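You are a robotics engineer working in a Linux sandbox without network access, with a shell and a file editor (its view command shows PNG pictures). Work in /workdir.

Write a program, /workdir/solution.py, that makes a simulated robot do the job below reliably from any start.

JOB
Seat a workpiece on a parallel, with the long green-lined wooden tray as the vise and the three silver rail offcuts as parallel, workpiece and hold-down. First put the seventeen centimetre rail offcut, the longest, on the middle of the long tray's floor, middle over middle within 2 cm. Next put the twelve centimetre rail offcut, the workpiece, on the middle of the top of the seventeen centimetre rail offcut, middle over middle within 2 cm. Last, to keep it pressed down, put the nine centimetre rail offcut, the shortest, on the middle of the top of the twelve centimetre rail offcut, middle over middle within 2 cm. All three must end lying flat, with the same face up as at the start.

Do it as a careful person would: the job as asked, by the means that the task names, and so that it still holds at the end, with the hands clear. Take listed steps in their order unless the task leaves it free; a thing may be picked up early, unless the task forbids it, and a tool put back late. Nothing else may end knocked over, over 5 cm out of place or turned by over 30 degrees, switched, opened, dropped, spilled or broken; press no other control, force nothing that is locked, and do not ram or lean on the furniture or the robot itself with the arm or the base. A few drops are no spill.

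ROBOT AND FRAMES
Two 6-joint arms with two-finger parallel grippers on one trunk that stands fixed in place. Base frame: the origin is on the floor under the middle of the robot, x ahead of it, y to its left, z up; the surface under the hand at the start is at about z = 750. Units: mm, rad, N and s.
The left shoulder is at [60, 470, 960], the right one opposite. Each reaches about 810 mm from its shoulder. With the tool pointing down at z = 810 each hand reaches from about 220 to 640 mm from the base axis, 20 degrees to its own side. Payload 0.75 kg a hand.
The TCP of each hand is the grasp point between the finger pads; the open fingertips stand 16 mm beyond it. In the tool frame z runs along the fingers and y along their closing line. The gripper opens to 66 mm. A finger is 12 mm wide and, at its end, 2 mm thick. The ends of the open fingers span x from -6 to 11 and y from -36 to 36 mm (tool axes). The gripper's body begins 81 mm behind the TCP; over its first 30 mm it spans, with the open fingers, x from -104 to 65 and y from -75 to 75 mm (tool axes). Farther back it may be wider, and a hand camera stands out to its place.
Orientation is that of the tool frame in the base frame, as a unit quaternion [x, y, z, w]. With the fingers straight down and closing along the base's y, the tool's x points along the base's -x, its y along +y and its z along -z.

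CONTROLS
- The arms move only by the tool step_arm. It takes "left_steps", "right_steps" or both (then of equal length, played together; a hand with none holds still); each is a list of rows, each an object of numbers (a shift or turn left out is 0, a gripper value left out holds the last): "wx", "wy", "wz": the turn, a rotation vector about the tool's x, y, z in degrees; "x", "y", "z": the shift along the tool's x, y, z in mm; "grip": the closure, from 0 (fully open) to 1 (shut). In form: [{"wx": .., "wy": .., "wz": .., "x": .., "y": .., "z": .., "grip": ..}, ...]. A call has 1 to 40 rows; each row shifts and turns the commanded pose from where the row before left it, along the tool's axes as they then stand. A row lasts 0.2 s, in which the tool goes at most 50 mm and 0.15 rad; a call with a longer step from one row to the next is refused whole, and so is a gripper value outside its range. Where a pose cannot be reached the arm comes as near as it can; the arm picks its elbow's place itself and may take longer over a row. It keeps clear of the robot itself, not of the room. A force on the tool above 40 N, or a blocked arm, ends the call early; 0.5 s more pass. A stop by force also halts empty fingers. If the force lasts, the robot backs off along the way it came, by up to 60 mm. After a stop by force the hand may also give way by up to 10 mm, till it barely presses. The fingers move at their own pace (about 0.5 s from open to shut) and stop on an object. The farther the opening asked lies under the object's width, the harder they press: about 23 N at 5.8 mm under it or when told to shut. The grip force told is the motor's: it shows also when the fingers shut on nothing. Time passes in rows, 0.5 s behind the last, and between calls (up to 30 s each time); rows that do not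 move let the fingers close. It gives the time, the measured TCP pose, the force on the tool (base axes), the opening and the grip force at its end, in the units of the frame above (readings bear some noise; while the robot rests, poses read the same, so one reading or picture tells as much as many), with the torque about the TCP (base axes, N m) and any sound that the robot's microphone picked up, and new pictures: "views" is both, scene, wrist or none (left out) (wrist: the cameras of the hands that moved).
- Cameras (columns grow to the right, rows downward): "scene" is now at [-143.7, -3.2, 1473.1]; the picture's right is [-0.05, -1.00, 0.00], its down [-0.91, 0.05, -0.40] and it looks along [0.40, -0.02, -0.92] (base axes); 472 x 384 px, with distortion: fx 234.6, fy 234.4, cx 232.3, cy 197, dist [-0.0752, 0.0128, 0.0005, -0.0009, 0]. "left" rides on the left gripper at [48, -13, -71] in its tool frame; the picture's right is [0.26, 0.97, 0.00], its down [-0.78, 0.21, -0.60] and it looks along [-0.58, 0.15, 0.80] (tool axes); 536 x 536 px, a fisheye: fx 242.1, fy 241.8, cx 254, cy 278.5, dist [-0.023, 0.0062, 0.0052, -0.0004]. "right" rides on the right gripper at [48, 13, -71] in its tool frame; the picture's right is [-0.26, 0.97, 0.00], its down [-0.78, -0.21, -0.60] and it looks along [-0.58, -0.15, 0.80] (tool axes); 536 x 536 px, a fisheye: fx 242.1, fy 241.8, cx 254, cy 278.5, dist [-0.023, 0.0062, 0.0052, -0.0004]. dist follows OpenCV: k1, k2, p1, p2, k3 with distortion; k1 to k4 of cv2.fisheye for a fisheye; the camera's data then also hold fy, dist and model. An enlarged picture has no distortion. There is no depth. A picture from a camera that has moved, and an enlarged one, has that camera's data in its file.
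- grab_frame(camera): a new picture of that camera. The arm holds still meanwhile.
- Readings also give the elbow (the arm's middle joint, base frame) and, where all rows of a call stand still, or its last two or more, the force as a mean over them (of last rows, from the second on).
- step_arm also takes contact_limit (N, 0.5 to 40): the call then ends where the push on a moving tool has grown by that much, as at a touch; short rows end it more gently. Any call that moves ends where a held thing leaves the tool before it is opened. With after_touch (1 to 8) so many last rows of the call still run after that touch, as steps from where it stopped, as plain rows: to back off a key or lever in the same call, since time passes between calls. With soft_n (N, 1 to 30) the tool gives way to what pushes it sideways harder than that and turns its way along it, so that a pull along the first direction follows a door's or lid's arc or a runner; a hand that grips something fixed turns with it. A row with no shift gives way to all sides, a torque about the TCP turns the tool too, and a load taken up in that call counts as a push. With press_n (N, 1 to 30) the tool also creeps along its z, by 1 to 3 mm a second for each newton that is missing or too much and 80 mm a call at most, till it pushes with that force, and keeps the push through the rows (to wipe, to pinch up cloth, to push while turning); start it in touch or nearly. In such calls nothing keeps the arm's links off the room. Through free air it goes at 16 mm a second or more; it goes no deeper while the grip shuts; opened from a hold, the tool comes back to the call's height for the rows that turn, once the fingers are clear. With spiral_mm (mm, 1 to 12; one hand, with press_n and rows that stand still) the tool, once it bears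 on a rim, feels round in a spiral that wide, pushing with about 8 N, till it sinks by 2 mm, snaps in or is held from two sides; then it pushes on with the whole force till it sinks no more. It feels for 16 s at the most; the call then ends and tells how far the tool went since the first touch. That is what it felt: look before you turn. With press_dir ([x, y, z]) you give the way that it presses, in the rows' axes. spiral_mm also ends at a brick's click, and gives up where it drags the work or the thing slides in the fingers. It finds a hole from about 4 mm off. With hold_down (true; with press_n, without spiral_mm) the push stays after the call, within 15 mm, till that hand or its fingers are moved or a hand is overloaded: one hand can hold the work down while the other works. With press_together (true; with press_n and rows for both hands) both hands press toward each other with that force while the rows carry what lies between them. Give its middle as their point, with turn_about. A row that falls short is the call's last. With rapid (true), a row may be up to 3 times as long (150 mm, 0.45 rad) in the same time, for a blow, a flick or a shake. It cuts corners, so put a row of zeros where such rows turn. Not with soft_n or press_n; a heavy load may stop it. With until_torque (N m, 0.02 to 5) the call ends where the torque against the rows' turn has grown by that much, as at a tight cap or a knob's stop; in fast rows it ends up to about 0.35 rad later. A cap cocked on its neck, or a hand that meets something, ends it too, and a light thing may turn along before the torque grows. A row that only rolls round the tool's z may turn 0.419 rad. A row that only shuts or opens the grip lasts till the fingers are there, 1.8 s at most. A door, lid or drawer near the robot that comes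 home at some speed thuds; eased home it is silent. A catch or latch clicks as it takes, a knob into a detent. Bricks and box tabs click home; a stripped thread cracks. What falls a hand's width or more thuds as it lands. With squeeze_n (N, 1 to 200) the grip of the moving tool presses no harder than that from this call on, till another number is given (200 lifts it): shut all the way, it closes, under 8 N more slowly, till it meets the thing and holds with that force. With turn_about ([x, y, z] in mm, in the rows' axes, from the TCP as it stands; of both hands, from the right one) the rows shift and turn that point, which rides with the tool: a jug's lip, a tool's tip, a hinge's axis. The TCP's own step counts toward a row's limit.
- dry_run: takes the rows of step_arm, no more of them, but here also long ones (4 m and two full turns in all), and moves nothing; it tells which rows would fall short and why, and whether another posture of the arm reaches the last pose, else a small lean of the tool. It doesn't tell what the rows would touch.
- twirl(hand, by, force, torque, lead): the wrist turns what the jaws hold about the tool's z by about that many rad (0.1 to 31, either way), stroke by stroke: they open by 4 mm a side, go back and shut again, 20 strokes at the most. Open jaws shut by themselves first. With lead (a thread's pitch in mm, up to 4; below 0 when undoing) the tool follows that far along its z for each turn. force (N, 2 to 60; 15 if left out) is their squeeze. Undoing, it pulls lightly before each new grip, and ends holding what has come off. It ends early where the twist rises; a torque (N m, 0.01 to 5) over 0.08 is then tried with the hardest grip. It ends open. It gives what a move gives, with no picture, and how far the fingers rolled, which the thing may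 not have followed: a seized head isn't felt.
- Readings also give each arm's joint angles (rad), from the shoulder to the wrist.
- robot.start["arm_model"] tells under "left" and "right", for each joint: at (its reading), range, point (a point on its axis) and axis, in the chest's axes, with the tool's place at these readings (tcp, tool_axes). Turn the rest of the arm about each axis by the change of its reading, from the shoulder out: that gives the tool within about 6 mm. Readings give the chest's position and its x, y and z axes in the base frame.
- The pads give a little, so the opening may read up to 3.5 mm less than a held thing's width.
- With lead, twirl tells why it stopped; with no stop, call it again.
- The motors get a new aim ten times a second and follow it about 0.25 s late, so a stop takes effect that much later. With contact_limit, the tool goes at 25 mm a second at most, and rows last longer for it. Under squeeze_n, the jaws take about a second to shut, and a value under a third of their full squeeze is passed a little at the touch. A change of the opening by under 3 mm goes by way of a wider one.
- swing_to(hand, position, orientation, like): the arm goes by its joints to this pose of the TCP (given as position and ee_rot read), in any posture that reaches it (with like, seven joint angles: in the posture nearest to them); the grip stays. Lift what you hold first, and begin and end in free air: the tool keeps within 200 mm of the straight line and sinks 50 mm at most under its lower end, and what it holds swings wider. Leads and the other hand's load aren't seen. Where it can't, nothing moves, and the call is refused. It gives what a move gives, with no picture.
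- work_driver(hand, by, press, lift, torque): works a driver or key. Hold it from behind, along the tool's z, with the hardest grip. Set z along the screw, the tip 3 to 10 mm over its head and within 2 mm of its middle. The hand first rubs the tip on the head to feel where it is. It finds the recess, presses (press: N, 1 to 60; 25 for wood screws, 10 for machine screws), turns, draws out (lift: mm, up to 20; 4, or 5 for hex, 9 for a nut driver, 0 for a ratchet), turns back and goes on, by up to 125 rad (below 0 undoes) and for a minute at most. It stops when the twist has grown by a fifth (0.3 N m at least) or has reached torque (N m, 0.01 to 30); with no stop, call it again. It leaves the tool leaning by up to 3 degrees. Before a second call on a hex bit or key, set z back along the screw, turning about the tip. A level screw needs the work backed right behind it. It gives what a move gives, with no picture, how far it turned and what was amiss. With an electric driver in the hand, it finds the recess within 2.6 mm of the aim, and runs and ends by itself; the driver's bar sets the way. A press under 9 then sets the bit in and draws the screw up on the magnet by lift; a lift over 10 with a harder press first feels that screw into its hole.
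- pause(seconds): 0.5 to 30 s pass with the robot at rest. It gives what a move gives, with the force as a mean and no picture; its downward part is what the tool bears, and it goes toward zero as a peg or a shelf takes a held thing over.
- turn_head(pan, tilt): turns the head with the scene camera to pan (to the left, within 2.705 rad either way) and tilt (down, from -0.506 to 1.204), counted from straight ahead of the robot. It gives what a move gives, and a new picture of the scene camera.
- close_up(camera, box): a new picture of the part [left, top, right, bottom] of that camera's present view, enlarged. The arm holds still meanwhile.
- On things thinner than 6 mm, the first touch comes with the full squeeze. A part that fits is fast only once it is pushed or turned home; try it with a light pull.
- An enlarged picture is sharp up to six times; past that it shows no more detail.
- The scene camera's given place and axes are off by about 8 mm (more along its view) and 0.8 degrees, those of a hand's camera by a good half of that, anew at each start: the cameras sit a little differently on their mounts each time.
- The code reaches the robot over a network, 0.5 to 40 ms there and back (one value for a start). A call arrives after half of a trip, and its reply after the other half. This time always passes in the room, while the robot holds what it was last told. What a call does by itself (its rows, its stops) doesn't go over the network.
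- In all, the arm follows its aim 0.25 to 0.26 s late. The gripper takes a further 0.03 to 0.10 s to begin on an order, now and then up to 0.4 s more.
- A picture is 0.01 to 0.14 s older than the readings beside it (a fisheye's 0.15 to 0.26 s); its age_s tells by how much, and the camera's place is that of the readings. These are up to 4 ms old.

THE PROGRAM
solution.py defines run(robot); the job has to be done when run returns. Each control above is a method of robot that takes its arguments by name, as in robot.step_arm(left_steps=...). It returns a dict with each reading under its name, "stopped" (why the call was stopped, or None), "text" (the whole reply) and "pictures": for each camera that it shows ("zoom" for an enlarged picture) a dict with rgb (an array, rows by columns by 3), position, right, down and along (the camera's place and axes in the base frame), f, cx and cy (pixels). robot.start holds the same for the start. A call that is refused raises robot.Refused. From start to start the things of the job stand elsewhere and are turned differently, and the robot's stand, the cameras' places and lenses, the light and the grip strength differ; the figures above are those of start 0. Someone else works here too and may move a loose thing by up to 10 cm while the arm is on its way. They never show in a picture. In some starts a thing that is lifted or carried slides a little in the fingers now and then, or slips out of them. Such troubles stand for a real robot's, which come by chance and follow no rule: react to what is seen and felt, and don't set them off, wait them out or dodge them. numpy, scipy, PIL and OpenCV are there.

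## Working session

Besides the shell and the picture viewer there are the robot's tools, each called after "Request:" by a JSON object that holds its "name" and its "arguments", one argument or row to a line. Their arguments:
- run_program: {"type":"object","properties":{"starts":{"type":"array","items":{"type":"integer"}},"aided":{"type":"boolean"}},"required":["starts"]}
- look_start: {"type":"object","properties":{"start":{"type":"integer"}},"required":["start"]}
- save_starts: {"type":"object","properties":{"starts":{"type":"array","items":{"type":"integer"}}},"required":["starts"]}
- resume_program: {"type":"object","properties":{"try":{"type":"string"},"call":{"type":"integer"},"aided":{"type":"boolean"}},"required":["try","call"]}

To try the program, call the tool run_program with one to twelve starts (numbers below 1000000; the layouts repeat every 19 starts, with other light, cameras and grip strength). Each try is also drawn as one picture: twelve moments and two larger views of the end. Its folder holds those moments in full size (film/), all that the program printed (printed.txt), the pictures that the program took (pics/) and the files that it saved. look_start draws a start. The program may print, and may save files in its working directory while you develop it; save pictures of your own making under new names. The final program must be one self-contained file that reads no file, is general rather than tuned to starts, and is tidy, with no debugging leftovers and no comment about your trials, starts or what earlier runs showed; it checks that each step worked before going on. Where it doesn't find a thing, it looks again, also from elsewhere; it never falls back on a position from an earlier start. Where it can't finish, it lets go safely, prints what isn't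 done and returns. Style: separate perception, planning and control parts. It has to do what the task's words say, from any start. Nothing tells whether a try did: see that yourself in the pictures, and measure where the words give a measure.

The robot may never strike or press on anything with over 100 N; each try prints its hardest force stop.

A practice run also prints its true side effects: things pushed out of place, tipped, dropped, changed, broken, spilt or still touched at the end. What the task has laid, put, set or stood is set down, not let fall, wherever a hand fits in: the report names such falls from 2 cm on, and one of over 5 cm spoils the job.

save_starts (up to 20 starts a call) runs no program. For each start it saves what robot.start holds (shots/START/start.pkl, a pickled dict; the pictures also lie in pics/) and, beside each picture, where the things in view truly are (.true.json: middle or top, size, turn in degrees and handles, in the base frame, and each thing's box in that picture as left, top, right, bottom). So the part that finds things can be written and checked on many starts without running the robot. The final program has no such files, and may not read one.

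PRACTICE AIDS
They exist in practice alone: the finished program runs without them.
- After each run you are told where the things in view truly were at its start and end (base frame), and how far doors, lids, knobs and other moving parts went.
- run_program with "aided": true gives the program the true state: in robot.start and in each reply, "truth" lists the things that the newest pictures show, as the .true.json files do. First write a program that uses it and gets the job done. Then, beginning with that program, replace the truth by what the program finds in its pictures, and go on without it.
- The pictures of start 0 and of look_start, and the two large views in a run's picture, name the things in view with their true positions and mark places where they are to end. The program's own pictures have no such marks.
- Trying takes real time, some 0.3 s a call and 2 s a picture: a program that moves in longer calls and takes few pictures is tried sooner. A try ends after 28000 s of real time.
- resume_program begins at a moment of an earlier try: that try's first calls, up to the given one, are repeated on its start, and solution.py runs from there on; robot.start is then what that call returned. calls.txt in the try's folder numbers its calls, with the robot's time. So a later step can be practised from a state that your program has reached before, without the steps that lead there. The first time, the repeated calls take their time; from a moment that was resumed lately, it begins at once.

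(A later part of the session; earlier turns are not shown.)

```bash
cd /workdir; sed -n 331,680p dev/p3_ctrl.py
```

```text
    def nearest(self, point):
        """The arms, the one whose shoulder is nearer to this point first."""
        return sorted(self.arms, key=lambda arm: np.linalg.norm(arm.chain.shoulder[:2] - point))

    # -- finding things

    def hand_view(self, arm, point, height=180):
        for other in self.arms:
            if other is not arm:
                other.park()
        hand = vantage(arm, point, height)
        if hand is None:
            raise Trouble(f"the {arm.side} hand cannot look at {np.round(point)}")
        arm.travel(hand)
        return arm.look()

    def views_around(self, arm, place):
        """Views of a place from above and then from its sides, as far as the arm reaches."""
        for x, y, height in np.roll(VIEWPOINTS, -self.detours, axis=0):
            point = carry(place, (x, y, 0))[:2]
            if vantage(arm, point, height) is not None:
                yield self.hand_view(arm, point, height)

    def head_views(self):
        """Enlarged views around each of HEAD_TILES."""
        self.park()
        whole = View(self.robot.turn_head(pan=0.0, tilt=0.95)["pictures"]["scene"])
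        for x, y in HEAD_TILES:
            corners = whole.project(grid((x - 240, x + 240), (y - 240, y + 240), [TABLE_Z]))
            corners = np.clip(corners, 0, whole.light.shape[::-1])
            box = [int(value) for value in (*corners.min(axis=0), *corners.max(axis=0))]
            yield View(self.robot.close_up(camera="scene", box=box)["pictures"]["zoom"])

    def survey(self):
        """Finds the tray and the loose rails with the head, and what is missing with the hands."""
        self.loose = {}
        for point, view in zip(HEAD_TILES, self.head_views()):
            self.scan(view, point, 260)
        for point in LOOKOUTS:
            if self.tray is None or self.length not in self.loose:
                self.scan(self.hand_view(self.nearest(point)[0], point, 240), point, 200)
        if self.tray is None:
            raise Trouble("the tray is nowhere to be seen")
        if self.length not in self.loose:
            self.stack_in_doubt, self.vacant = True, []
            raise Trouble(f"the {self.length} mm rail is nowhere to be seen")

    def free_spots(self):
        """The places next to the tray where the head sees room for the rail that is due."""
        views = list(self.head_views())
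        trays = (find_tray(view, self.tray[:2, 3], 200, (10, 0.3 * DEG)) for view in views)
        tray = next((aligned(tray, self.tray) for tray in trays if tray is not None), None)
        if tray is None:
            self.tray = None
            raise Trouble("the tray is not where it was")
        return [self.tray @ spot for spot in spots_around_tray() if any(
            is_bare(view, raised(tray @ spot, -HALF), self.length / 2 + 12, SPOT_GAP - 12)
            for view in views)]

    def rails_in(self, view, middle, reach, lengths):
        """The loose rails around middle. A hand's view is also searched on the stack and aslant."""
        tops, slopes = [TABLE_Z + SIDE + 2], SLOPES[:1]
        if view.fisheye:
            tops += [FLOOR_Z + SIDE * (n + 2) for n in range(self.level)]
            slopes = SLOPES if self.falls else slopes
        found = find_rails(view, middle, reach, tops, lengths, slopes)
        return {length: resting(pose) for length, pose in found.items()}

    def due_in(self, view, place, reach):
        """The pose of the rail that is due, if the view shows it around this place."""
        return self.rails_in(view, place[:2, 3], reach, [self.length]).get(self.length)

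    def scan(self, view, middle, reach):
        if self.tray is None:
            tray = find_tray(view, middle, reach, (10, (4 if view.fisheye else 0.3) * DEG))
            if tray is not None:
                self.tray, self.tray_seen_by = at_height(tray, FLOOR_Z), None
        missing = [length for length in LENGTHS[self.level:] if length not in self.loose]
        for length, pose in self.rails_in(view, middle, reach, missing).items():
            if view.fisheye or all(distance(pose, place) > 30 for place in self.vacant):
                self.loose[length] = at_height(pose, TABLE_Z + HALF)

    def tray_in(self, view, needs_end=True):
        """The tray's pose in a hand's view, or None."""
        slack = 8, 3 * DEG
        tray = fit_tray(view, self.tray, slack, (10, 6, 3, 2), needs_end)
        return find_tray(view, self.tray[:2, 3], 240, slack) if tray is None else tray

    def note_tray(self, arm, view, tray):
        """Takes the tray's pose from a hand's view, and corrects the hand by it."""
        if tray is None:
            self.tray = None
            raise Trouble("the tray is not where it was")
        self.tray, self.tray_seen_by = aligned(arm.true_up(view, tray), self.tray), arm

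    def see_tray(self, arm, view):
        self.note_tray(arm, view, self.tray_in(view))

    def see_held(self, arm):
        """Measures how the rail sits in the fingers. Gives the view, with the rail masked."""
        view = arm.look()
        rail = track_rail(view, arm.rail, self.length, GRIPPED)
        if rail is None:
            raise Trouble("the rail does not sit in the fingers as it should")
        arm.held = inverse(arm.hand) @ rail
        hide_rail(view, rail, self.length)
        return view

    def see_loose(self, arm):
        """Takes a close look at the rail that is due, from one side or another."""
        place = self.loose.pop(self.length)
        for view in self.views_around(arm, place):
            rail = self.due_in(view, place, 170)
            if rail is not None:
                self.loose[self.length] = rail
                return
        self.vacant.append(place)
        self.stack_in_doubt |= distance(place, self.tray) < TRAY_HALF[0]
        raise Trouble("the rail is not where it was")

    def follow_rail(self, plan, play):
        """Looks again at the rail under the hand."""
        view = plan.arm.look()
        rail = self.due_in(view, plan.start, 120)
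        if rail is None:
            rail = track_rail(view, plan.start, self.length, play)
        if rail is None:
            raise Trouble("the rail is not seen under the hand")
        if distance(rail, plan.start) > 25:
            self.loose[self.length] = rail
            raise Trouble("the rail lies elsewhere now")
        plan.start = aligned(resting(rail), plan.start)

    def check_seat(self, view, level):
        """Whether the view shows the rail of this level seated; it then tops the stack."""
        seat = self.tray @ self.seats[level]
        rail = find_stacked(view, seat, LENGTHS[level])
        if rail is None or not is_seated(rail, seat):
            return False
        above = at_height(inverse(self.tray) @ rail, self.seats[level][2, 3] + SIDE)
        self.seats[level + 1:level + 2] = [above]
        self.level, self.stack_in_doubt = level + 1, False
        return True

    def review_stack(self):
        """Looks how much of the stack stands. The doubt stays while the rail due lies on it."""
        arm = self.nearest(self.tray[:2, 3])[0]
        levels = [level for level, length in enumerate(LENGTHS[:len(self.seats)])
                  if distance(self.loose.get(length, self.tray), self.tray) < 40]
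        for view in islice(self.views_around(arm, self.tray), 4):
            self.see_tray(arm, view)
            if any(self.check_seat(view, level) for level in reversed(levels)):
                return
            rail = self.due_in(view, self.tray, 170)
            if rail is not None and (self.level == 0 or rail[2, 3] > FLOOR_Z + HALF + 7):
                self.loose[self.length], self.stack_in_doubt = rail, self.level > 0
                return
        self.level, self.stack_in_doubt = 0, False

    # -- the steps

    def advance(self):
        """One round of work: sorts out what a setback left unclear, and moves the rail due."""
        if any(arm.held is not None for arm in self.arms):
            self.leave()
        if self.tray is None:
            self.survey()
        if self.stack_in_doubt:
            self.review_stack()
        if self.done:
            return
        if self.length not in self.loose:
            self.survey()
        covered = self.stack_in_doubt
        plan = self.choose_plan(aside=covered)
        spot = inverse(self.tray) @ plan.goal
        plan = self.approach(plan)
        self.grip(plan)
        self.stack_in_doubt = True
        self.lift(plan)
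        if plan.to_seat:
            self.put_on_stack(plan)
        else:
            self.put_aside(plan, spot)
            self.stack_in_doubt = covered

    def choose_plan(self, aside):
        """Plans the way of the rail that is due: to its seat, or to a spot beside the tray."""
        def ends():
            start = self.loose[self.length]
            low = max(TABLE_Z + HALF - start[2, 3], 0)
            return raised(start, low), self.tray @ self.seats[self.level]

        def direct(room):
            return transfers([arm], start, seat, seat, room)

        def relayed(room):
            return relays(arm, self.arms, start, self.free_spots(), seat, room)

        start, seat = ends()
        arms = [arm for arm in self.nearest(start[:2, 3])
                if arm is not self.balked and vantage(arm, start[:2, 3], 180) is not None]
        arms = arms or self.nearest(start[:2, 3])
        arm = next((plan.arm for plan in transfers(arms, start, seat, seat)), arms[0])
        if self.tray_seen_by is not arm:
            self.see_tray(arm, self.hand_view(arm, self.tray[:2, 3]))
        self.see_loose(arm)
        start, seat = ends()
        passed = self.detours
        self.attempts[self.level] += 1
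        for room, ways in product((ROOM, LEAST_ROOM), (relayed, direct) if aside else (direct, relayed)):
            plan = first_workable(ways(room), passed)
            if plan is not None:
                self.balked = None
                return plan
        self.balked = arm
        raise Trouble(f"the {arm.side} arm has no way to move the rail")

    def steer(self, plan, back, tolerance):
        """Brings the hand, by its camera, in line with its grip on the rail and so far back."""
        for _ in range(4):
            plan.arm.move(plan.hand(plan.taken, back), STEADY, 0.75 * tolerance)
            self.follow_rail(plan, LYING)
            if plan.arm.miss(plan.hand(plan.taken, back)) < tolerance:
                return

    def approach(self, plan):
        """Takes the hand over the rail that is due. Gives the plan, suited to what it sees."""
        del self.loose[self.length]
        plan.arm.travel(plan.hand(plan.taken, APPROACH))
        plan.arm.jaws(APPROACH_WIDTH)
        self.steer(plan, 55, 8.0)
        return first_workable([plan]) or plan

    def grip(self, plan):
        """Steers the fingers around the middle of the rail that is due, and shuts them.

        Next to the tray's rim a fingertip may land on it; the rail is then gripped higher up.
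        """
        arm = plan.arm
        self.steer(plan, 28, 2.0 - abs(plan.lean))
        arm.move(plan.hand(plan.taken, 10), SLOW, 2.0)
        arm.shift(plan.hand(plan.taken), SLOW)
        arm.relax()
        self.follow_rail(plan, GRIPPED)
        if min(arm.miss(plan.hand(plan.taken, back)) for back in (0, 5)) > 4.5:
            raise Trouble("the fingers are not around the rail's middle")
        arm.jaws(0)
        if not SIDE - 4 < arm.width < SIDE * (1 + abs(plan.lean)) + 4:
            width = arm.width
            arm.release(APPROACH_WIDTH)
            raise Trouble(f"the fingers shut to {width:.0f} mm, which is not the rail")

    def lift(self, plan):
        """Lifts the gripped rail a little, and checks that it sits well in the fingers."""
        arm = plan.arm
        arm.held = inverse(plan.hand(np.eye(4)))
        arm.held[[0, 2], 3] = carry(inverse(arm.hand), plan.start[:3, 3])[[0, 2]]
        arm.way, depth = [plan.taken, *plan.way()], arm.held[2, 3]
        arm.withdraw(arm.hand[2, 3] + 16, SLOW)
        arm.squeeze(LIGHT)
        arm.bring(arm.way[1], STEADY, 5)
        if arm.width > SIDE + 2:
            raise Trouble("the rail is not square to the fingers")
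        self.see_held(arm)
        if arm.held[2, 3] > depth + 10:
            raise Trouble("the rail has slid to the fingertips")

    def carry_over(self, plan, place):
        """Carries the rail over this place in the tray's frame, wherever the tray now stands."""
        arm = plan.arm
        arm.bring(arm.way[-1], STEADY, 6, arm.way[2:-1])
        view = self.see_held(arm)
        if self.tray_in(view, plan.to_seat) is None:
            arm.bring(arm.way[-1] @ make_pose((-25, 0, 10)), STEADY, 6)
            view = self.see_held(arm)
        self.note_tray(arm, view, self.tray_in(view, plan.to_seat))
        goal = aligned(self.tray @ place, plan.goal)
        arm.bring(at_height(goal, plan.aloft(plan.goal)[2, 3]), STEADY, 4)

    def put_on_stack(self, plan):
        arm, seat = plan.arm, self.seats[self.level]

        def goal():
            return aligned(self.tray @ seat, plan.goal)

        self.carry_over(plan, seat)
        for _ in range(5):
            arm.bring(raised(goal(), HOVER_GAP), SLOW, 1.5)
            view = self.see_held(arm)
            tray = fit_tray(view, self.tray, (3, 0.7 * DEG), (10, 6, 3, 2), needs_end=False)
            self.note_tray(arm, view, tray)
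            if misalignment(arm.rail, goal()) < 2:
                break
        if misalignment(arm.rail, goal()) > 4:
            raise Trouble("the rail does not come to rest over its seat")
        if self.level and is_missing(view, raised(goal(), -SIDE), LENGTHS[self.level - 1]):
            raise Trouble("the rail below has left its seat")
        arm.set_down(goal(), RELEASE_WIDTH)
        view = arm.look()
        self.see_tray(arm, view)
        if not self.check_seat(view, self.level):
            raise Trouble(f"the {self.length} mm rail is not on its seat")

    def put_aside(self, plan, spot):
        self.carry_over(plan, spot)
        arm, goal = plan.arm, aligned(self.tray @ spot, plan.goal)
        arm.bring(raised(goal, HOVER_GAP), SLOW, 2)
        arm.set_down(goal, APPROACH_WIDTH)
        self.loose[self.length] = goal

    def leave(self):
        for arm in self.arms:
            if arm.held is not None:
                self.loose[self.length] = arm.let_go()
        self.park()


def run(robot):
    job = Job(robot)

    def attempt(step):
        try:
            step()
        except Exception as trouble:        # whatever it is, the hands must still be freed
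            print(f"Setback: {trouble}.")
            return False
        return True

    for _ in range(MOST_ROUNDS):
        if not job.done and not attempt(job.advance):
            attempt(job.leave)
    if not any(attempt(job.leave) for _ in range(3)):
        print("Not done: the hands could not be taken clear.")
    for length in LENGTHS[job.level:]:
        print(f"Not done: the {length} mm rail is not seated.")
    if job.done:
        print("The three rails are stacked in the middle of the tray.")
    if job.falls:
        print("Not confirmed: that a rail which fell has the same face up; its faces look alike.")
```

```bash
cd /workdir; for s in 15 25; do echo "=== $s"; grep -v '^   [cd]' runs/024_start$s/trace.txt | cut -c1-190 | tail -60; done
```

```text
=== 15
PLAN 120 right pitch 10 lean 0 [ 306.1 -239.1  762.5] h-178.9 p0.0 -> [383.8  33.2 792.5] h84.9 p0.0
  #18 find [120] 
  #18 trackL 120 [ 294.2 -236.8  759. ] h-178.0 p1.2 d [11.8 -2.5 -3.5] si0.79/1.0 sl0.98/1.0 fr1.00/1.0 ba1.00/1.0 true [300.0, -242.0, 763.0] -91.0
  #19 find [120] 
  #19 trackL 120 [ 294.3 -235.7  759. ] h-177.9 p1.4 d [-0.1 -1.  -0. ] si0.98/1.0 sl1.00/1.0 fr1.00/1.0 ba1.00/1.0 true [300.0, -242.0, 763.0] -91.0
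  #20 find [120] 120 [ 294.7 -235.9  761.3] h1.8 p0.6 true [300.0, -242.0, 763.0] -91.0
  #21 trackH 120 [ 294.6 -236.1  803.2] h-177.6 p-0.1 d [0. 0. 0.] si0.94/0.5 sl0.98/1.0 fr1.00/0.6 ba1.00/1.0 true [299.0, -242.0, 805.0] -90.0
     held [ 2.9 -0.   6.6] h-0.0 p-10.0
  #22 trackH 120 [380.  -13.5 810.9] h85.3 p1.8 d [-0.7 -0.  -4.1] si0.97/0.6 sl0.98/1.0 fr1.00/0.6 ba1.00/1.0 true [379.0, -24.0, 813.0] 173.0
     held [ 4.3 -0.  10.5] h-0.2 p-8.2
  #22 tray [379.1  36.2 755. ] h85.0 p0.0 tilt [0.8 2.3] rise 3.1 si1.00/0.57 en1.00/0.50 true [379.0, 26.0, 758.0] -7.0
  #23 trackH 120 [380.1  32.9 803.9] h85.1 p-2.0 d [-0.3  0.6  1.7] si0.91/0.6 sl0.97/1.0 fr1.00/0.6 ba1.00/1.0 true [379.0, 22.0, 804.0] 174.0 TILT2
     held [4.4 0.6 8.8] h0.5 p-9.9
  #23 tray [380.6  35.9 755. ] h84.6 p0.0 tilt [0.6 2.4] rise 3.0 si1.00/0.60 en1.00/0.05 true [379.0, 26.0, 758.0] -7.0
  #24 trackH 120 [381.8  33.2 806. ] h84.4 p-1.6 d [-0.2  0.7  1.6] si0.97/0.5 sl0.97/1.0 fr1.00/0.6 ba1.00/1.0 true [382.0, 23.0, 805.0] 174.0
     held [4.3 1.3 7.2] h0.9 p-11.5
  #24 tray [380.3  36.  755. ] h84.7 p0.0 tilt [0.6 2.4] rise 3.2 si1.00/0.59 en1.00/0.02 true [379.0, 26.0, 758.0] -7.0
  #24 stub 170 missing False d [ 0.5  0.3 -0.1] si1.00/0.1 sl1.00/0.1 fr0.00/0.0 ba1.00/1.0 len 20
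  #25 tray [381.   36.6 755. ] h84.4 p0.0 tilt [0.9 2.4] rise 2.9 si1.00/0.90 en1.00/0.95 true [379.0, 26.0, 758.0] -7.0
  #25 trackS 120 [386.2  36.2 792.4] h86.2 p0.1 d [ 2.2 -3.5 -0.1] si0.91/1.0 sl0.95/1.0 fr1.00/1.0 ba1.00/1.0 true [385.0, 25.0, 793.0] 175.0
  #26 tray [384.   27.3 755. ] h84.1 p0.0 tilt [-3.1  0.8] rise 10.1 si1.00/0.99 en1.00/0.89 true [379.0, 26.0, 758.0] -7.0
  #27 find [90] 90 [288.2 245.9 765.3] h0.0 p-2.0 true [284.0, 243.0, 763.0] -90.0
PLAN 90 left pitch 5 lean 0 [288.2 245.9 765.3] h0.0 p0.0 -> [389.3  26.8 817.5] h-94.1 p0.0
  #28 find [90] 90 [291.4 249.1 763.8] h-0.1 p-0.0 true [284.0, 243.0, 763.0] -90.0
  #29 find [90] 90 [290.9 249.1 764.9] h-0.3 p-0.7 true [284.0, 243.0, 763.0] -90.0
  #30 find [90] 90 [291.3 248.9 764.7] h-0.5 p-0.5 true [284.0, 243.0, 763.0] -90.0
  #31 trackH 90 [290.6 248.5 791.5] h-0.6 p-1.3 d [ -0.    0.5 -12. ] si1.00/0.5 sl1.00/1.0 fr1.00/0.9 ba1.00/1.0 true [284.0, 243.0, 789.0] -90.0
     held [ 2.8  0.5 20.3] h0.1 p-6.3
PRINT Setback: the rail has slid to the fingertips.
  #32 tray [384.5  27.  755. ] h84.0 p0.0 tilt [-3.   0.7] rise 10.4 si1.00/0.99 en1.00/0.94 true [379.0, 26.0, 758.0] -7.0
  #32 trackS 120 [390.1  26.4 792.6] h86.0 p-0.0 d [ 2.1 -3.9  0.1] si1.00/1.0 sl1.00/1.0 fr1.00/1.0 ba1.00/1.0 true [385.0, 25.0, 793.0] 175.0
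  #33 find [90] 90 [288.6 245.4 765.3] h0.2 p-1.6 true [284.0, 242.0, 763.0] -90.0
PLAN 90 left pitch 5 lean 0 [288.6 245.4 765.3] h0.2 p0.0 -> [390.1  26.4 817.5] h-94.0 p0.0
  #34 find [90] 90 [291.3 248.7 765. ] h0.1 p-0.4 true [284.0, 242.0, 763.0] -90.0
  #35 find [90] 90 [291.2 248.5 765.6] h-0.1 p-1.2 true [284.0, 242.0, 763.0] -90.0
  #36 find [90] 90 [291.7 248.4 764.9] h-0.3 p-0.3 true [284.0, 242.0, 763.0] -90.0
  #37 trackH 90 [291.3 249.7 804.5] h-0.4 p-1.0 d [0.3 0.4 0.8] si1.00/0.5 sl0.98/1.0 fr1.00/0.9 ba1.00/1.0 true [284.0, 244.0, 802.0] -90.0 TILT1
     held [3.3 0.4 8.7] h-0.1 p-5.8
   STOPPED step_arm stopped in row 29 (left hand): the held thing left the tool; the comma [395.7, 122.0, 833.6] [299.5, -400.5, 1026.3]
PRINT Setback: the left arm was stopped (stopped in row 29 (left hand): the held thing left the tool; the commanded pose is now the measured one).
  #38 tray [383.1  26.4 755. ] h84.2 p0.0 tilt [-2.9  1. ] rise 11.1 si1.00/0.92 en1.00/0.80 true [379.0, 26.0, 758.0] -7.0
  #38 trackS 120 [388.9  25.8 792.5] h86.1 p0.0 d [ 2.1 -4.1  0. ] si1.00/1.0 sl1.00/1.0 fr1.00/1.0 ba1.00/1.0 true [385.0, 25.0, 793.0] 175.0
  #39 find [90] 90 [390.6 200.8 765.9] h7.5 p-1.5 true [390.0, 199.0, 763.0] 49.0 TILT90
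PLAN 90 left pitch 5 lean 0 [390.6 200.8 765.9] h-172.5 p0.0 -> [388.9  25.8 817.5] h-93.9 p0.0
  #40 find [90] 90 [384.2 202.3 766. ] h6.6 p-2.1 true [390.0, 199.0, 763.0] 49.0 TILT90
  #41 find [90] 90 [385.2 202.4 764.9] h6.4 p-2.8 true [390.0, 199.0, 763.0] 49.0 TILT90
  #42 find [90] 90 [386.  202.8 765. ] h6.2 p-2.8 true [390.0, 199.0, 763.0] 49.0 TILT90
  #43 trackH 90 [385.5 203.3 802.5] h-173.9 p3.6 d [-0.1  1.  -0.1] si1.00/0.5 sl0.98/1.0 fr1.00/1.0 ba1.00/1.0 true [389.0, 199.0, 800.0] 13.0 TILT90
     held [2.1 1.  8.3] h0.4 p-1.6
  #44 trackH 90 [390.5  58.8 839. ] h-94.1 p-0.0 d [-0.2 -0.9 -0.1] si1.00/0.5 sl1.00/1.0 fr1.00/0.9 ba1.00/1.0 true [388.0, 58.0, 839.0] -127.0 TILT89
     held [2.3 0.1 8.5] h0.2 p-1.6
  #44 tray [382.1  28.6 755. ] h83.7 p0.0 tilt [-2.2  0.3] rise 8.4 si1.00/0.51 en1.00/0.50 true [379.0, 26.0, 758.0] -7.0
  #45 trackH 90 [388.   27.3 828. ] h-94.6 p0.3 d [-0.1  0.5 -0.4] si1.00/0.5 sl1.00/1.0 fr1.00/0.9 ba1.00/1.0 true [385.0, 26.0, 831.0] -96.0 TILT90
     held [2.5 0.6 8.9] h0.3 p-1.4
  #45 tray [382.1  28.  755. ] h83.6 p0.0 tilt [-2.6  0.4] rise 9.3 si1.00/0.66 en1.00/0.41 true [379.0, 26.0, 758.0] -7.0
  #45 stub 120 missing False d [ 0.3 -0.5  0.1] si0.50/0.1 sl1.00/0.1 fr0.00/0.0 ba1.00/1.0 len 12
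  #46 tray [381.4  26.2 755. ] h83.9 p0.0 tilt [-3.   0.7] rise 9.9 si1.00/0.88 en1.00/0.94 true [379.0, 26.0, 758.0] -7.0
  #46 trackS 90 [387.6  24.2 817.6] h86.3 p-0.0 d [-1.3 -0.4  0.1] si1.00/1.0 sl1.00/1.0 fr1.00/1.0 ba1.00/1.0 true [385.0, 24.0, 818.0] -109.0 TILT90
PRINT The three rails are stacked in the middle of the tray.
PRINT Not confirmed: that a rail which fell has the same face up; its faces look alike.
=== 25
  #12 tray [ 385.3 -116.7  755. ] h92.2 p0.0 tilt [-1.3 -0.4] rise -1.0 si1.00/0.83 en1.00/0.80 true [386.0, -120.0, 758.0] 6.0
  #12 trackS 170 [ 387.4 -114.4  767.6] h92.3 p-0.0 d [ 2.2 -2.2  0.1] si1.00/1.0 sl1.00/1.0 fr1.00/1.0 ba1.00/1.0 true [388.0, -117.0, 768.0] 6.0
  #13 find [120] 120 [ 370.9 -302.2  762.9] h176.5 p2.2 true [370.0, -307.0, 763.0] -90.0
PLAN 120 right pitch 0 lean 0 [ 370.9 -302.2  762.9] h-3.5 p0.0 -> [ 387.4 -114.4  792.5] h92.3 p0.0
  #14 find [120] 120 [ 370.8 -306.1  761.8] h176.3 p-1.1 true [370.0, -307.0, 763.0] -90.0
  #15 find [120] 120 [ 370.2 -307.   761.3] h176.4 p-1.8 true [370.0, -307.0, 763.0] -90.0
  #16 find [120] 120 [ 369.7 -307.6  761.2] h176.4 p-2.2 true [370.0, -307.0, 763.0] -90.0
  #17 trackH 120 [ 370.8 -308.6  804.1] h-3.9 p0.5 d [-0.1 -1.4 -1.7] si1.00/0.6 sl0.95/1.0 fr0.00/1.0 ba1.00/1.0 true [372.0, -308.0, 807.0] -90.0
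     held [ 3.4 -1.4 11.4] h0.4 p0.5
  #18 trackH 120 [ 387.8 -134.3  809.3] h92.6 p1.3 d [ 0.7  1.8 -4.1] si1.00/0.6 sl1.00/1.0 fr1.00/0.8 ba1.00/1.0 true [389.0, -136.0, 811.0] 6.0 TILT1
     held [ 2.7  0.4 15.4] h-0.2 p1.9
  #18 tray [ 386.8 -117.3  755. ] h92.1 p0.0 tilt [-1.5 -0.7] rise -0.5 si1.00/0.56 en1.00/0.55 true [386.0, -120.0, 758.0] 6.0
  #19 trackH 120 [ 387.6 -115.4  802.5] h92.3 p0.0 d [0. 0. 0.] si1.00/0.6 sl0.98/1.0 fr1.00/0.8 ba1.00/1.0 true [389.0, -117.0, 803.0] 6.0 TILT1
     held [ 2.7  0.4 15.4] h-0.2 p1.9
  #19 tray [ 385.6 -117.3  755. ] h92.2 p0.0 tilt [-1.5 -0.8] rise -0.2 si1.00/0.58 en1.00/0.20 true [386.0, -120.0, 758.0] 6.0
  #19 stub 170 missing False d [ 0.3  0.2 -0. ] si1.00/0.1 sl1.00/0.1 fr0.00/0.0 ba1.00/1.0 len 11
  #20 tray [ 385.6 -115.9  755. ] h92.4 p0.0 tilt [-1.4 -0.8] rise -0.5 si1.00/0.85 en1.00/0.94 true [386.0, -120.0, 758.0] 6.0
  #20 trackS 120 [ 390.1 -111.8  792.1] h92.4 p0.0 d [ 1.7 -2.6 -0.4] si0.93/1.0 sl0.79/1.0 fr0.75/1.0 ba1.00/1.0 true [391.0, -115.0, 793.0] 6.0
  #21 fingers [0.5 0.3 4.7]
  #21 tray [ 384.1 -117.8  755. ] h94.0 p0.0 tilt [ 1.2 -2.3] rise 0.6 si1.00/0.99 en1.00/0.97 true [386.0, -120.0, 758.0] 6.0
  #22 find [90] 90 [371.6 130.3 759.8] h-1.4 p-1.1 true [378.0, 134.0, 763.0] -90.0
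  #24 tray [ 379.4 -110.8  762.9] h95.9 p0.0 si0.54/1.00 en1.00/1.00 true [386.0, -120.0, 758.0] 6.0
PLAN 90 left pitch 0 lean 0 [371.6 130.3 762.5] h-1.4 p0.0 -> [273.1 -35.4 762.5] h-86.0 p0.0
  #27 find [90] 90 [374.9 133.7 758. ] h-0.5 p1.3 true [378.0, 134.0, 763.0] -90.0
  #28 find [90] 90 [375.5 134.9 758.3] h-0.1 p1.1 true [378.0, 134.0, 763.0] -90.0
  #29 find [90] 90 [376.4 136.1 758.8] h0.0 p1.2 true [378.0, 134.0, 763.0] -90.0
  #30 trackH 90 [375.1 137.6 801.8] h-0.4 p-0.6 d [0.3 0.3 0.7] si1.00/0.5 sl1.00/1.0 fr1.00/0.9 ba1.00/1.0 true [378.0, 136.0, 805.0] -90.0 TILT2
     held [3.5 0.3 8.5] h0.5 p-0.1
  #31 trackH 90 [274.2 -35.6 802.3] h-85.9 p0.0 d [ 0.6 -0.  -2.6] si1.00/0.5 sl1.00/1.0 fr1.00/0.9 ba1.00/1.0 true [276.0, -37.0, 804.0] -175.0 TILT2
     held [ 2.8  0.3 11.1] h0.5 p0.1
  #31 tray [ 379.6 -118.2  755. ] h94.8 p0.0 tilt [ 1.4 -3.4] rise 0.8 si0.94/0.44 en0.98/0.70 true [386.0, -120.0, 758.0] 6.0
  #32 tray [ 383.4 -116.6  755. ] h92.7 p0.0 tilt [-2.2 -0.1] rise -0.3 si1.00/0.97 en1.00/0.86 true [386.0, -120.0, 758.0] 6.0
  #33 find [90] 90 [262.9 -37.3 762.2] h92.7 p-1.6 true [269.0, -40.0, 763.0] -174.0
PLAN 90 right pitch 0 lean 0 [262.9 -37.3 762.5] h92.7 p0.0 -> [ 388.  -112.5  817.5] h92.8 p0.0
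  #34 find [90] 90 [266.6 -37.8 759.6] h92.3 p1.7 true [269.0, -40.0, 763.0] -174.0
  #35 find [90] 90 [267.2 -37.9 760.3] h92.3 p1.3 true [269.0, -40.0, 763.0] -174.0
  #36 find [90] 90 [267.3 -37.6 759.7] h92.3 p2.1 true [269.0, -40.0, 763.0] -174.0
  #37 find [90] 90 [267.3 -37.8 761.4] h92.2 p0.1 true [269.0, -40.0, 763.0] -174.0
   STOPPED step_arm stopped in row 5 (right hand): the held thing left the tool; the comma [299.6, 399.7, 1025.2] [267.4, -33.0, 813.8]
PRINT Setback: the right arm was stopped (stopped in row 5 (right hand): the held thing left the tool; the commanded pose is now the measured one).
  #38 tray [ 388.  -115.2  755. ] h92.7 p0.0 tilt [-1.8 -0.1] rise -1.4 si1.00/0.83 en1.00/0.88 true [386.0, -120.0, 758.0] 6.0
  #38 trackS 120 [ 392.9 -111.5  792.3] h92.6 p-0.0 d [ 1.2 -2.9 -0.2] si0.97/1.0 sl0.84/1.0 fr0.88/1.0 ba1.00/1.0 true [391.0, -115.0, 793.0] 6.0
  #39 find [90] 90 [227.9 -39.9 764.6] h100.1 p-1.3 true [230.0, -45.0, 763.0] -23.0 TILT90
PLAN 90 right pitch -10 lean -5 [227.9 -39.9 764.6] h-79.9 p0.0 -> [ 392.9 -111.5  817.5] h-87.4 p0.0
  #40 find [90] 90 [229.1 -43.5 760.4] h99.4 p-1.9 true [230.0, -45.0, 763.0] -23.0 TILT90
  #41 find [90] 90 [229.2 -43.7 760.1] h99.5 p-2.9 true [230.0, -45.0, 763.0] -23.0 TILT90
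  #42 find [90] 90 [229.  -43.8 760.4] h99.4 p-2.6 true [230.0, -45.0, 763.0] -23.0 TILT90
  #43 trackH 90 [236.8 -43.4 804.7] h-80.9 p2.4 d [-0.1 -0.9  0.4] si1.00/0.5 sl1.00/1.0 fr1.00/0.9 ba1.00/1.0 true [239.0, -45.0, 807.0] -28.0 TILT91
     held [ 0.7 -0.9  9.5] h-0.0 p12.2
  #44 trackH 90 [ 392.  -117.   837.4] h-87.3 p1.0 d [ 0.5  0.1 -0.7] si1.00/0.5 sl1.00/1.0 fr1.00/0.9 ba1.00/1.0 true [393.0, -117.0, 839.0] 88.0 TILT90
     held [ 0.1 -0.8 10.1] h-0.3 p13.2
  #44 tray [ 385.8 -119.1  755. ] h91.9 p0.0 tilt [-1.3  0.6] rise -1.8 si1.00/0.53 en1.00/0.53 true [386.0, -120.0, 758.0] 6.0
  #45 trackH 90 [ 390.3 -114.2  829.5] h-88.3 p-0.5 d [-0.1 -0.4  0.4] si1.00/0.5 sl1.00/1.0 fr1.00/0.9 ba1.00/1.0 true [391.0, -115.0, 832.0] 62.0 TILT91
     held [ 0.2 -1.2  9.8] h-0.1 p12.9
  #45 tray [ 385.4 -119.1  755. ] h91.8 p0.0 tilt [-1.3  0.6] rise -1.7 si0.99/0.51 en1.00/0.55 true [386.0, -120.0, 758.0] 6.0
  #45 stub 120 missing False d [-0.4  0.1 -0. ] si1.00/0.0 sl1.00/0.0 fr0.00/0.0 ba1.00/1.0 len 1
  #46 tray [ 387.2 -120.1  755. ] h91.7 p0.0 tilt [-2.   0.2] rise -1.5 si0.92/0.81 en1.00/1.00 true [386.0, -120.0, 758.0] 6.0
  #46 trackS 90 [ 392.7 -114.9  817.4] h91.8 p0.0 d [ 1.6 -0.5 -0.1] si1.00/1.0 sl1.00/1.0 fr1.00/1.0 ba1.00/1.0 true [392.0, -115.0, 818.0] -174.0 TILT90
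PRINT The three rails are stacked in the middle of the tray.
PRINT Not confirmed: that a rail which fell has the same face up; its faces look alike.
```

```bash
cd /workdir; for s in 28 30; do echo "=== $s"; grep -v '^   [cd]' runs/024_start$s/trace.txt | cut -c1-190 | grep -n -B14 -A6 -E 'Setback|slid|does not sit'; done; cat dev/harness.py
```

```text
=== 28
1-  #1 tray [433.6 -30.5 766.1] h89.3 p0.1 si1.00/1.00 en1.00/1.00 
2-  #1 find [170, 120, 90] 170 [221.5 -67.6 770.6] h90.0 p0.0 true [229.0, -77.0, 763.0] 0.0; 90 [309.5 152.5 778. ] h0.4 p-0.0 true [321.0, 144.0, 763.0] -90.0
3-  #2 find [120] 120 [ 414.6 -277.1  775.1] h0.2 p0.0 true [426.0, -291.0, 763.0] -90.0
4-  #3 find [] 
5-  #4 fingers [ 7.8 -1.6 -8.4]
6-  #4 tray [436.7 -49.5 755. ] h87.6 p0.0 tilt [-3.  -1.5] rise -9.3 si1.00/1.00 en1.00/0.81 true [444.0, -42.0, 758.0] -1.0
7-  #5 find [170] 170 [219.3 -86.2 765.2] h87.5 p0.9 true [229.0, -77.0, 763.0] 0.0
8-PLAN 170 right pitch 0 lean -10 [219.3 -86.2 765.2] h-92.5 p0.0 -> [436.7 -49.5 767.5] h-92.4 p0.0
9-  #6 find [170] 
10-  #6 trackL 170 None d None si0.01/1.0 sl0.50/1.0 fr0.00/1.0 ba0.50/1.0 true [293.0, -148.0, 763.0] 0.0
11:PRINT Setback: the rail is not seen under the hand.
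12-  #8 find [170, 120, 90] 90 [309.5 152.5 777.9] h0.4 p-0.0 true [321.0, 144.0, 763.0] -90.0; 170 [ 285.  -137.   771.8] h90.2 p0.1 true [293.0, -148.0, 763.0] 0.0
13-  #9 find [120] 120 [ 414.6 -277.1  775.1] h0.2 p0.0 true [426.0, -291.0, 763.0] -90.0
14-  #10 find [] 
15-  #11 find [170] 170 [ 284.1 -153.6  763.5] h87.4 p-1.0 true [293.0, -148.0, 763.0] 0.0
16-PLAN 170 right pitch 0 lean 0 [ 284.1 -153.6  763.5] h-92.6 p0.0 -> [436.7 -49.5 767.5] h-92.4 p0.0
17-  #12 find [170] 
--
54-  #27 stub 170 missing False d [-0.   0.6 -0.1] si1.00/0.0 sl1.00/0.1 fr0.00/0.0 ba0.00/0.0 len 8
55-  #28 tray [447.7 -49.7 755. ] h86.9 p0.0 tilt [-3.2 -2.8] rise -12.1 si1.00/0.84 en1.00/0.73 true [444.0, -42.0, 758.0] -1.0
56-  #28 trackS 120 [448.6 -50.9 792.2] h87.7 p0.0 d [ 0.1 -0.7 -0.3] si0.98/1.0 sl0.76/1.0 fr0.50/1.0 ba1.00/1.0 true [446.0, -43.0, 793.0] 0.0
57-  #29 fingers [2.2 0.5 1.3]
58-  #29 tray None si0.95/1.00 en0.00/1.00 true [444.0, -42.0, 758.0] -1.0
59-  #29 tray [444.8 -36.2 755. ] h89.8 p0.0 tilt [-0.7 -1.4] rise 5.8 si1.00/0.97 en1.00/0.91 true [444.0, -42.0, 758.0] -1.0
60-  #30 find [90] 90 [320.6 149.1 766.9] h0.6 p-2.4 true [321.0, 144.0, 763.0] -90.0
61-PLAN 90 left pitch 30 lean 0 [320.6 149.1 766.9] h-179.4 p0.0 -> [445.7 -37.3 817.5] h-89.4 p0.0
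62-  #31 find [90] 90 [325.6 146.4 769.9] h0.4 p0.6 true [321.0, 144.0, 763.0] -90.0
63-  #32 find [90] 90 [325.3 146.2 768.7] h0.5 p0.6 true [321.0, 144.0, 763.0] -90.0
64-  #33 find [90] 
65-  #33 trackH 90 [324.9 145.8 767.8] h-179.5 p-0.4 d [ 0.5  0.4 -0.9] si0.95/0.9 sl0.95/1.0 fr0.12/1.0 ba1.00/1.0 true [321.0, 144.0, 763.0] -90.0
66-  #34 trackH 90 [324.1 145.5 786.5] h-179.8 p0.7 d [  0.7   1.3 -16.3] si0.96/0.6 sl0.95/1.0 fr0.38/1.0 ba1.00/1.0 true [322.0, 144.0, 782.0] -90.0 TILT1
67-     held [12.2  1.3 24.5] h0.3 p-29.3
68:PRINT Setback: the rail has slid to the fingertips.
69-  #35 tray None si0.97/0.99 en0.00/0.88 true [444.0, -42.0, 758.0] -1.0
70-  #35 tray [439.8 -50.  755. ] h87.2 p0.0 tilt [-3.  -2.2] rise -10.0 si1.00/0.95 en1.00/0.88 true [444.0, -42.0, 758.0] -1.0
71-  #35 trackS 120 [441.7 -51.7 792.4] h88.1 p-0.0 d [-0.3 -1.7 -0.1] si1.00/1.0 sl0.98/1.0 fr0.88/1.0 ba1.00/1.0 true [446.0, -43.0, 793.0] 0.0
72-  #36 tray None si0.96/1.00 en0.00/1.00 true [444.0, -42.0, 758.0] -1.0
73-  #36 tray [444.3 -36.7 755. ] h89.8 p0.0 tilt [-0.8 -1.2] rise 5.6 si1.00/0.98 en1.00/0.94 true [444.0, -42.0, 758.0] -1.0
74-  #37 find [90] 90 [323.1 147.3 766.2] h0.9 p-2.3 true [324.0, 143.0, 763.0] -90.0
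=== 30
37-  #21 trackH 120 [377.7 -69.1 814.7] h107.1 p-1.7 d [ 0.3 -0.2  1.2] si1.00/0.5 sl1.00/1.0 fr1.00/1.0 ba1.00/1.0 true [377.0, -65.0, 814.0] 18.0 TILT2
38-     held [ 1.4 -0.8  6.7] h0.6 p-1.5
39-  #21 tray [369.4 -48.8 755. ] h107.0 p0.0 tilt [ 2.1 -1.9] rise 8.3 si1.00/0.49 en1.00/0.53 true [368.0, -45.0, 758.0] -163.0
40-  #22 trackH 120 [371.5 -48.8 804.9] h107.0 p-0.4 d [-0.2  0.3  0.4] si1.00/0.5 sl1.00/1.0 fr1.00/1.0 ba1.00/1.0 true [371.0, -44.0, 805.0] 18.0
41-     held [ 1.6 -0.5  6.2] h0.7 p-2.0
42-  #22 tray [369.2 -48.9 755. ] h107.0 p0.0 tilt [ 2.1 -1.9] rise 8.4 si1.00/0.56 en1.00/0.20 true [368.0, -45.0, 758.0] -163.0
43-  #22 stub 170 missing False d [-0.2  0.4 -0. ] si1.00/0.1 sl1.00/0.1 fr0.00/0.0 ba1.00/1.0 len 16
44-  #23 tray [370.  -47.5 755. ] h107.1 p0.0 tilt [ 2.2 -2. ] rise 8.5 si1.00/0.84 en1.00/1.00 true [368.0, -45.0, 758.0] -163.0
45-  #23 trackS 120 [372.6 -47.7 792.7] h107.4 p-0.0 d [-0.4 -0.6  0.2] si0.67/1.0 sl0.98/1.0 fr0.50/1.0 ba1.00/1.0 true [371.0, -45.0, 793.0] 17.0
46-  #24 tray [363.4 -54.3 755. ] h100.6 p0.0 tilt [-1.7  4.9] rise 3.6 si1.00/1.00 en1.00/0.97 true [368.0, -45.0, 758.0] -163.0
47-  #25 find [90] 90 [290.6 241.9 764.5] h172.2 p3.4 true [292.0, 246.0, 763.0] -90.0
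48-PLAN 90 left pitch 15 lean 0 [290.6 241.9 764.5] h172.2 p0.0 -> [365.9 -54.8 817.5] h-79.1 p0.0
49-  #26 find [90] 
50-  #26 trackL 90 None d None si0.00/1.0 sl0.00/1.0 fr1.00/1.0 ba0.00/1.0 true [306.0, 179.0, 763.0] -87.0
51:PRINT Setback: the rail is not seen under the hand.
52-  #28 find [90] 90 [296.5 182.2 761.3] h3.1 p0.1 true [306.0, 179.0, 763.0] -87.0
53-  #29 find [] 
54-  #30 find [] 
55-  #31 find [90] 90 [304.3 172.9 764.2] h175.8 p3.6 true [306.0, 179.0, 763.0] -87.0
56-PLAN 90 left pitch 15 lean 0 [304.3 172.9 764.2] h-4.2 p0.0 -> [365.9 -54.8 817.5] h-79.1 p0.0
57-  #32 find [90] 90 [302.3 164.6 763.6] h174.6 p2.1 true [306.0, 179.0, 763.0] -87.0
58-  #33 find [90] 90 [302.7 164.2 764.4] h174.6 p2.6 true [306.0, 179.0, 763.0] -87.0
59-  #34 find [90] 90 [303.7 164.9 764. ] h174.4 p2.6 true [306.0, 179.0, 763.0] -87.0
60-  #35 find [90] 90 [303.7 165.1 763.7] h174.4 p2.5 true [306.0, 179.0, 763.0] -87.0
61-  #36 find [90] 90 [304.7 166.  763.5] h174.2 p2.5 true [306.0, 179.0, 763.0] -87.0
62-  #37 trackH 90 [305.  165.9 804. ] h-6.7 p-2.9 d [ 0.  -0.2  0.4] si0.83/0.4 sl0.93/1.0 fr1.00/0.9 ba1.00/1.0 true [305.0, 179.0, 802.0] -88.0 TILT1
63-     held [ 4.2 -0.2  9. ] h0.9 p-17.8
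64-  #38 trackH 90 None d None si0.47/0.5 sl0.93/1.0 fr1.00/0.9 ba1.00/1.0 true [359.0, 14.0, 840.0] -162.0 TILT1
65:PRINT Setback: the rail does not sit in the fingers as it should.
66-  #39 tray [370.1 -47.6 755. ] h107.2 p0.0 tilt [ 1.9 -1.5] rise 7.1 si1.00/0.77 en1.00/0.88 true [368.0, -45.0, 758.0] -163.0
67-  #39 trackS 120 [373.4 -48.5 792.4] h107.7 p-0.0 d [-1.3 -1.2 -0.1] si0.86/1.0 sl1.00/1.0 fr0.75/1.0 ba1.00/1.0 true [371.0, -45.0, 793.0] 17.0
68-  #40 tray [363.3 -54.1 755. ] h100.6 p0.0 tilt [-1.8  4.9] rise 3.3 si1.00/0.99 en1.00/0.91 true [368.0, -45.0, 758.0] -163.0
69-  #41 find [90] 90 [307.3 160.7 760.2] h176.7 p0.5 true [309.0, 178.0, 763.0] -86.0
70-PLAN 90 left pitch 15 lean 0 [307.3 160.7 762.5] h176.7 p0.0 -> [366.5 -55.3 817.5] h-78.9 p0.0
71-  #42 find [90] 90 [307.9 178.5 759.3] h175.6 p2.1 true [309.0, 178.0, 763.0] -86.0


# ---- dev harness (not part of the final program)
import pickle, time, traceback, sys
np.set_printoptions(precision=1, suppress=True, linewidth=200)
_LOG = []; _T = {}; _TXT = open("trace.txt", "w")
def _p(*a): print(*a, file=_TXT, flush=True)
class _Spy:
    def __init__(self, robot):
        self._r = robot; self.start = robot.start; self.Refused = robot.Refused; self.n = 0; self.t = 0
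    def __getattr__(self, name):
        def call(**k):
            r = getattr(self._r, name)(**k); self.n += 1; self.t = r.get("t", self.t)
            for t in r.get("truth", []):
                if "centre" in t: _T[t["name"].split()[0]] = t
            for sd in ("left", "right"):
                if sd + "_wrist_force" in r: _S[sd] = float(np.linalg.norm(r[sd + "_wrist_force"]))
                _S["grip" + sd] = r.get(sd + "_finger_force")
            if r.get("stopped"): _p("   STOPPED", name, r["stopped"][:70], r["left_position"], r["right_position"])
            if name == "dry_run": _p("   dry", r["text"][:110].replace("\n", " "))
            return r
        return call
_NM = {170: "seventeen", 120: "twelve", 90: "nine"}
def _f(P): return "None" if P is None else f"{P[:3,3]} h{np.degrees(heading_of(P)):.1f} p{np.degrees(np.arcsin(P[2,0])):.1f}"
def _tr(n):
    t = _T.get(n); return f"true {t['centre']} {t.get('yaw')}" + (f" TILT{t['tilt']}" if t.get("tilt") else "") if t else ""
def _wrap(owner, name, after):
    f = owner[name] if isinstance(owner, dict) else getattr(owner, name)
    def g(*a, **k):
        r = f(*a, **k); after(r, *a, **k); return r
    if isinstance(owner, dict): owner[name] = g
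    else: setattr(owner, name, g)
_G = globals(); _S = {}
_vi = View.__init__
def _vinit(self, picture):
    _vi(self, picture); self.picture = picture; self.no = len(_LOG); _LOG.append(dict(picture=picture, uses=[]))
View.__init__ = _vinit
def _use(view, kind, **k): _LOG[view.no]["uses"].append(dict(kind=kind, pose=view.pose.copy(), clear=np.packbits(view.clear > 0), truth=dict(_T), **k))
_wrap(_G, "fit_edges", lambda r, *a, **k: _S.update(fit=r, fits=_S.get("fits", [])[-2:] + [r]))
def _sup():
    f = _S["fit"]; return " ".join(f"{k[0:2]}{f.support[k]:.2f}/{f.shown[k]:.1f}" for k in ("side", "slot", "front", "back"))
def _a_track(r, view, guess, length, play):
    _S["fit"] = next((f for f in _S["fits"][-3:] if f.pose is r), _S["fits"][-2])
    _use(view, "track", guess=guess, length=length, held=play is GRIPPED, result=r, fit=_S["fit"].pose)
    _p(f"  #{view.no} track{'H' if play is GRIPPED else 'L' if play is LYING else 'S'} {length}", _f(r), "d", None if r is None else (inverse(guess) @ r)[:3, 3], _sup(), _tr(_NM[length]))
_wrap(_G, "track_rail", _a_track)
def _a_find(r, view, middle, reach, tops, lengths, slopes):
    _use(view, "find", middle=middle, reach=reach, tops=tops, lengths=lengths, result=r)
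    _p(f"  #{view.no} find", lengths, "; ".join(f"{l} {_f(p)} {_tr(_NM[l])}" for l, p in r.items()))
_wrap(_G, "find_rails", _a_find)
def _a_tray(r, view, guess, *a, **k):
    _use(view, "tray", guess=guess, result=r)
    _S["ts"] = " ".join(f"{n[0:2]}{_S['fit'].support[n]:.2f}/{_S['fit'].shown[n]:.2f}" for n in ("side", "end"))
    if r is None or not view.fisheye: _p(f"  #{view.no} tray", _f(r), _S["ts"], _tr("capture"))
_wrap(_G, "fit_tray", _a_tray)
_wrap(Arm, "true_up", lambda r, arm, view, tray: _p(f"  #{view.no} tray", _f(r), "tilt", np.degrees(turn_between(np.eye(4), arm.tilt))[:2], f"rise {arm.rise:.1f}", _S["ts"], _tr("capture")))
def _a_miss(r, view, rail, length):
    _use(view, "track", guess=rail, length=length, held=False, result=None if r else rail, fit=_S["fit"].pose, stub=True)
    _p(f"  #{view.no} stub {length} missing {r}", "d", (inverse(rail) @ _S["fit"].pose)[:3, 3], _sup(), f"len {_S['fit'].shown['side'] * length:.0f}")
_wrap(_G, "is_missing", _a_miss)
_wrap(_G, "see_fingers", lambda r, view, tool, w: _p(f"  #{view.no} fingers", None if r is None else (inverse(tool) @ r)[:3, 3]))
def _a_follow(r, arm, path, free=True):
    _p(f"   c{arm.robot.n} t{arm.robot.t:.0f} {arm.side[0]} at", arm.hand[:3, 3], "err", arm.reading[:3, 3] - arm.chain.pose(path[-1])[:3, 3], "dq", np.round((arm.joints - path[-1]) * 1000).astype(int), "fr", np.round(arm.friction.values[1:3].ravel() * 1000).astype(int), f"w{arm.width} el{arm.joints[2]:.2f} F{_S[arm.side]:.0f}", "" if free else "feel")
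_wrap(Arm, "_follow", _a_follow)
_FR = []
_ff = Arm._follow
def _follow2(arm, path, free=True):
    b, a0 = arm.joints.copy(), arm.aim.copy(); _, way = arm.friction.aims(b, arm.aim, path); _ff(arm, path, free)
    _FR.append(dict(side=arm.side, before=b, aim0=a0, path=np.array(path), way=way, aim=arm.aim.copy(), q=arm.joints.copy(), free=free, held=arm.held is not None, n=arm.robot.n))
Arm._follow = _follow2
_wrap(Arm, "jaws", lambda r, arm, w: _p(f"   c{arm.robot.n} {arm.side[0]} jaws {w} -> {arm.width} N{_S.get('grip' + arm.side)} at", arm.hand[:3, 3]))
_wrap(Arm, "relax", lambda r, arm: _p(f"   c{arm.robot.n} {arm.side[0]} relax at", arm.hand[:3, 3]))
_wrap(Job, "see_held", lambda r, job, arm: _p("     held", _f(arm.held @ DOWN)))
def _a_plan(r, job, aside):
    p = r[0] if isinstance(r, tuple) else r
    s = f"PLAN {job.length} {p.arm.side} pitch {np.degrees(p.pitch):.0f} lean {np.degrees(p.lean):.0f} {_f(p.start)} -> {_f(p.goal)}"
    _p(s); _S.setdefault("plans", []).append(f"{job.length}{p.arm.side[0]}{np.degrees(p.pitch):.0f}" + (f"L{np.degrees(p.lean):.0f}" if p.lean else "" if p.to_seat else "relay"))
_wrap(Job, "choose_plan", _a_plan)
for _n in ("advance", "leave"):
    def _mk(f):
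        def g(job):
            try: return f(job)
            except (Trouble, job.robot.Refused): raise
            except Exception: _print("CRASH", traceback.format_exc()[-600:]); _p(traceback.format_exc()); raise
        return g
    setattr(Job, _n, _mk(getattr(Job, _n)))
_print = print
def print(*a, **k):
    if "file" not in k: _print("PRINT", *a, file=_TXT, flush=True)
    _print(*a, **k)
_run = run
def run(robot):
    spy = _Spy(robot); t0 = time.time()
    try: _run(spy)
    except Exception: _print(traceback.format_exc()[-1500:]); _p(traceback.format_exc())
    _print(" ".join(_S.get("plans", [])), *(f"TILT {n} {t['tilt']}" for n, t in _T.items() if n in _NM.values() and t.get("tilt", 0) > 3), f"calls {spy.n} pics {len(_LOG)} t {spy.t:.0f} real {time.time()-t0:.0f}")
    pickle.dump(_LOG, open("log.pkl", "wb")); pickle.dump(_FR, open("fr.pkl", "wb"))
```

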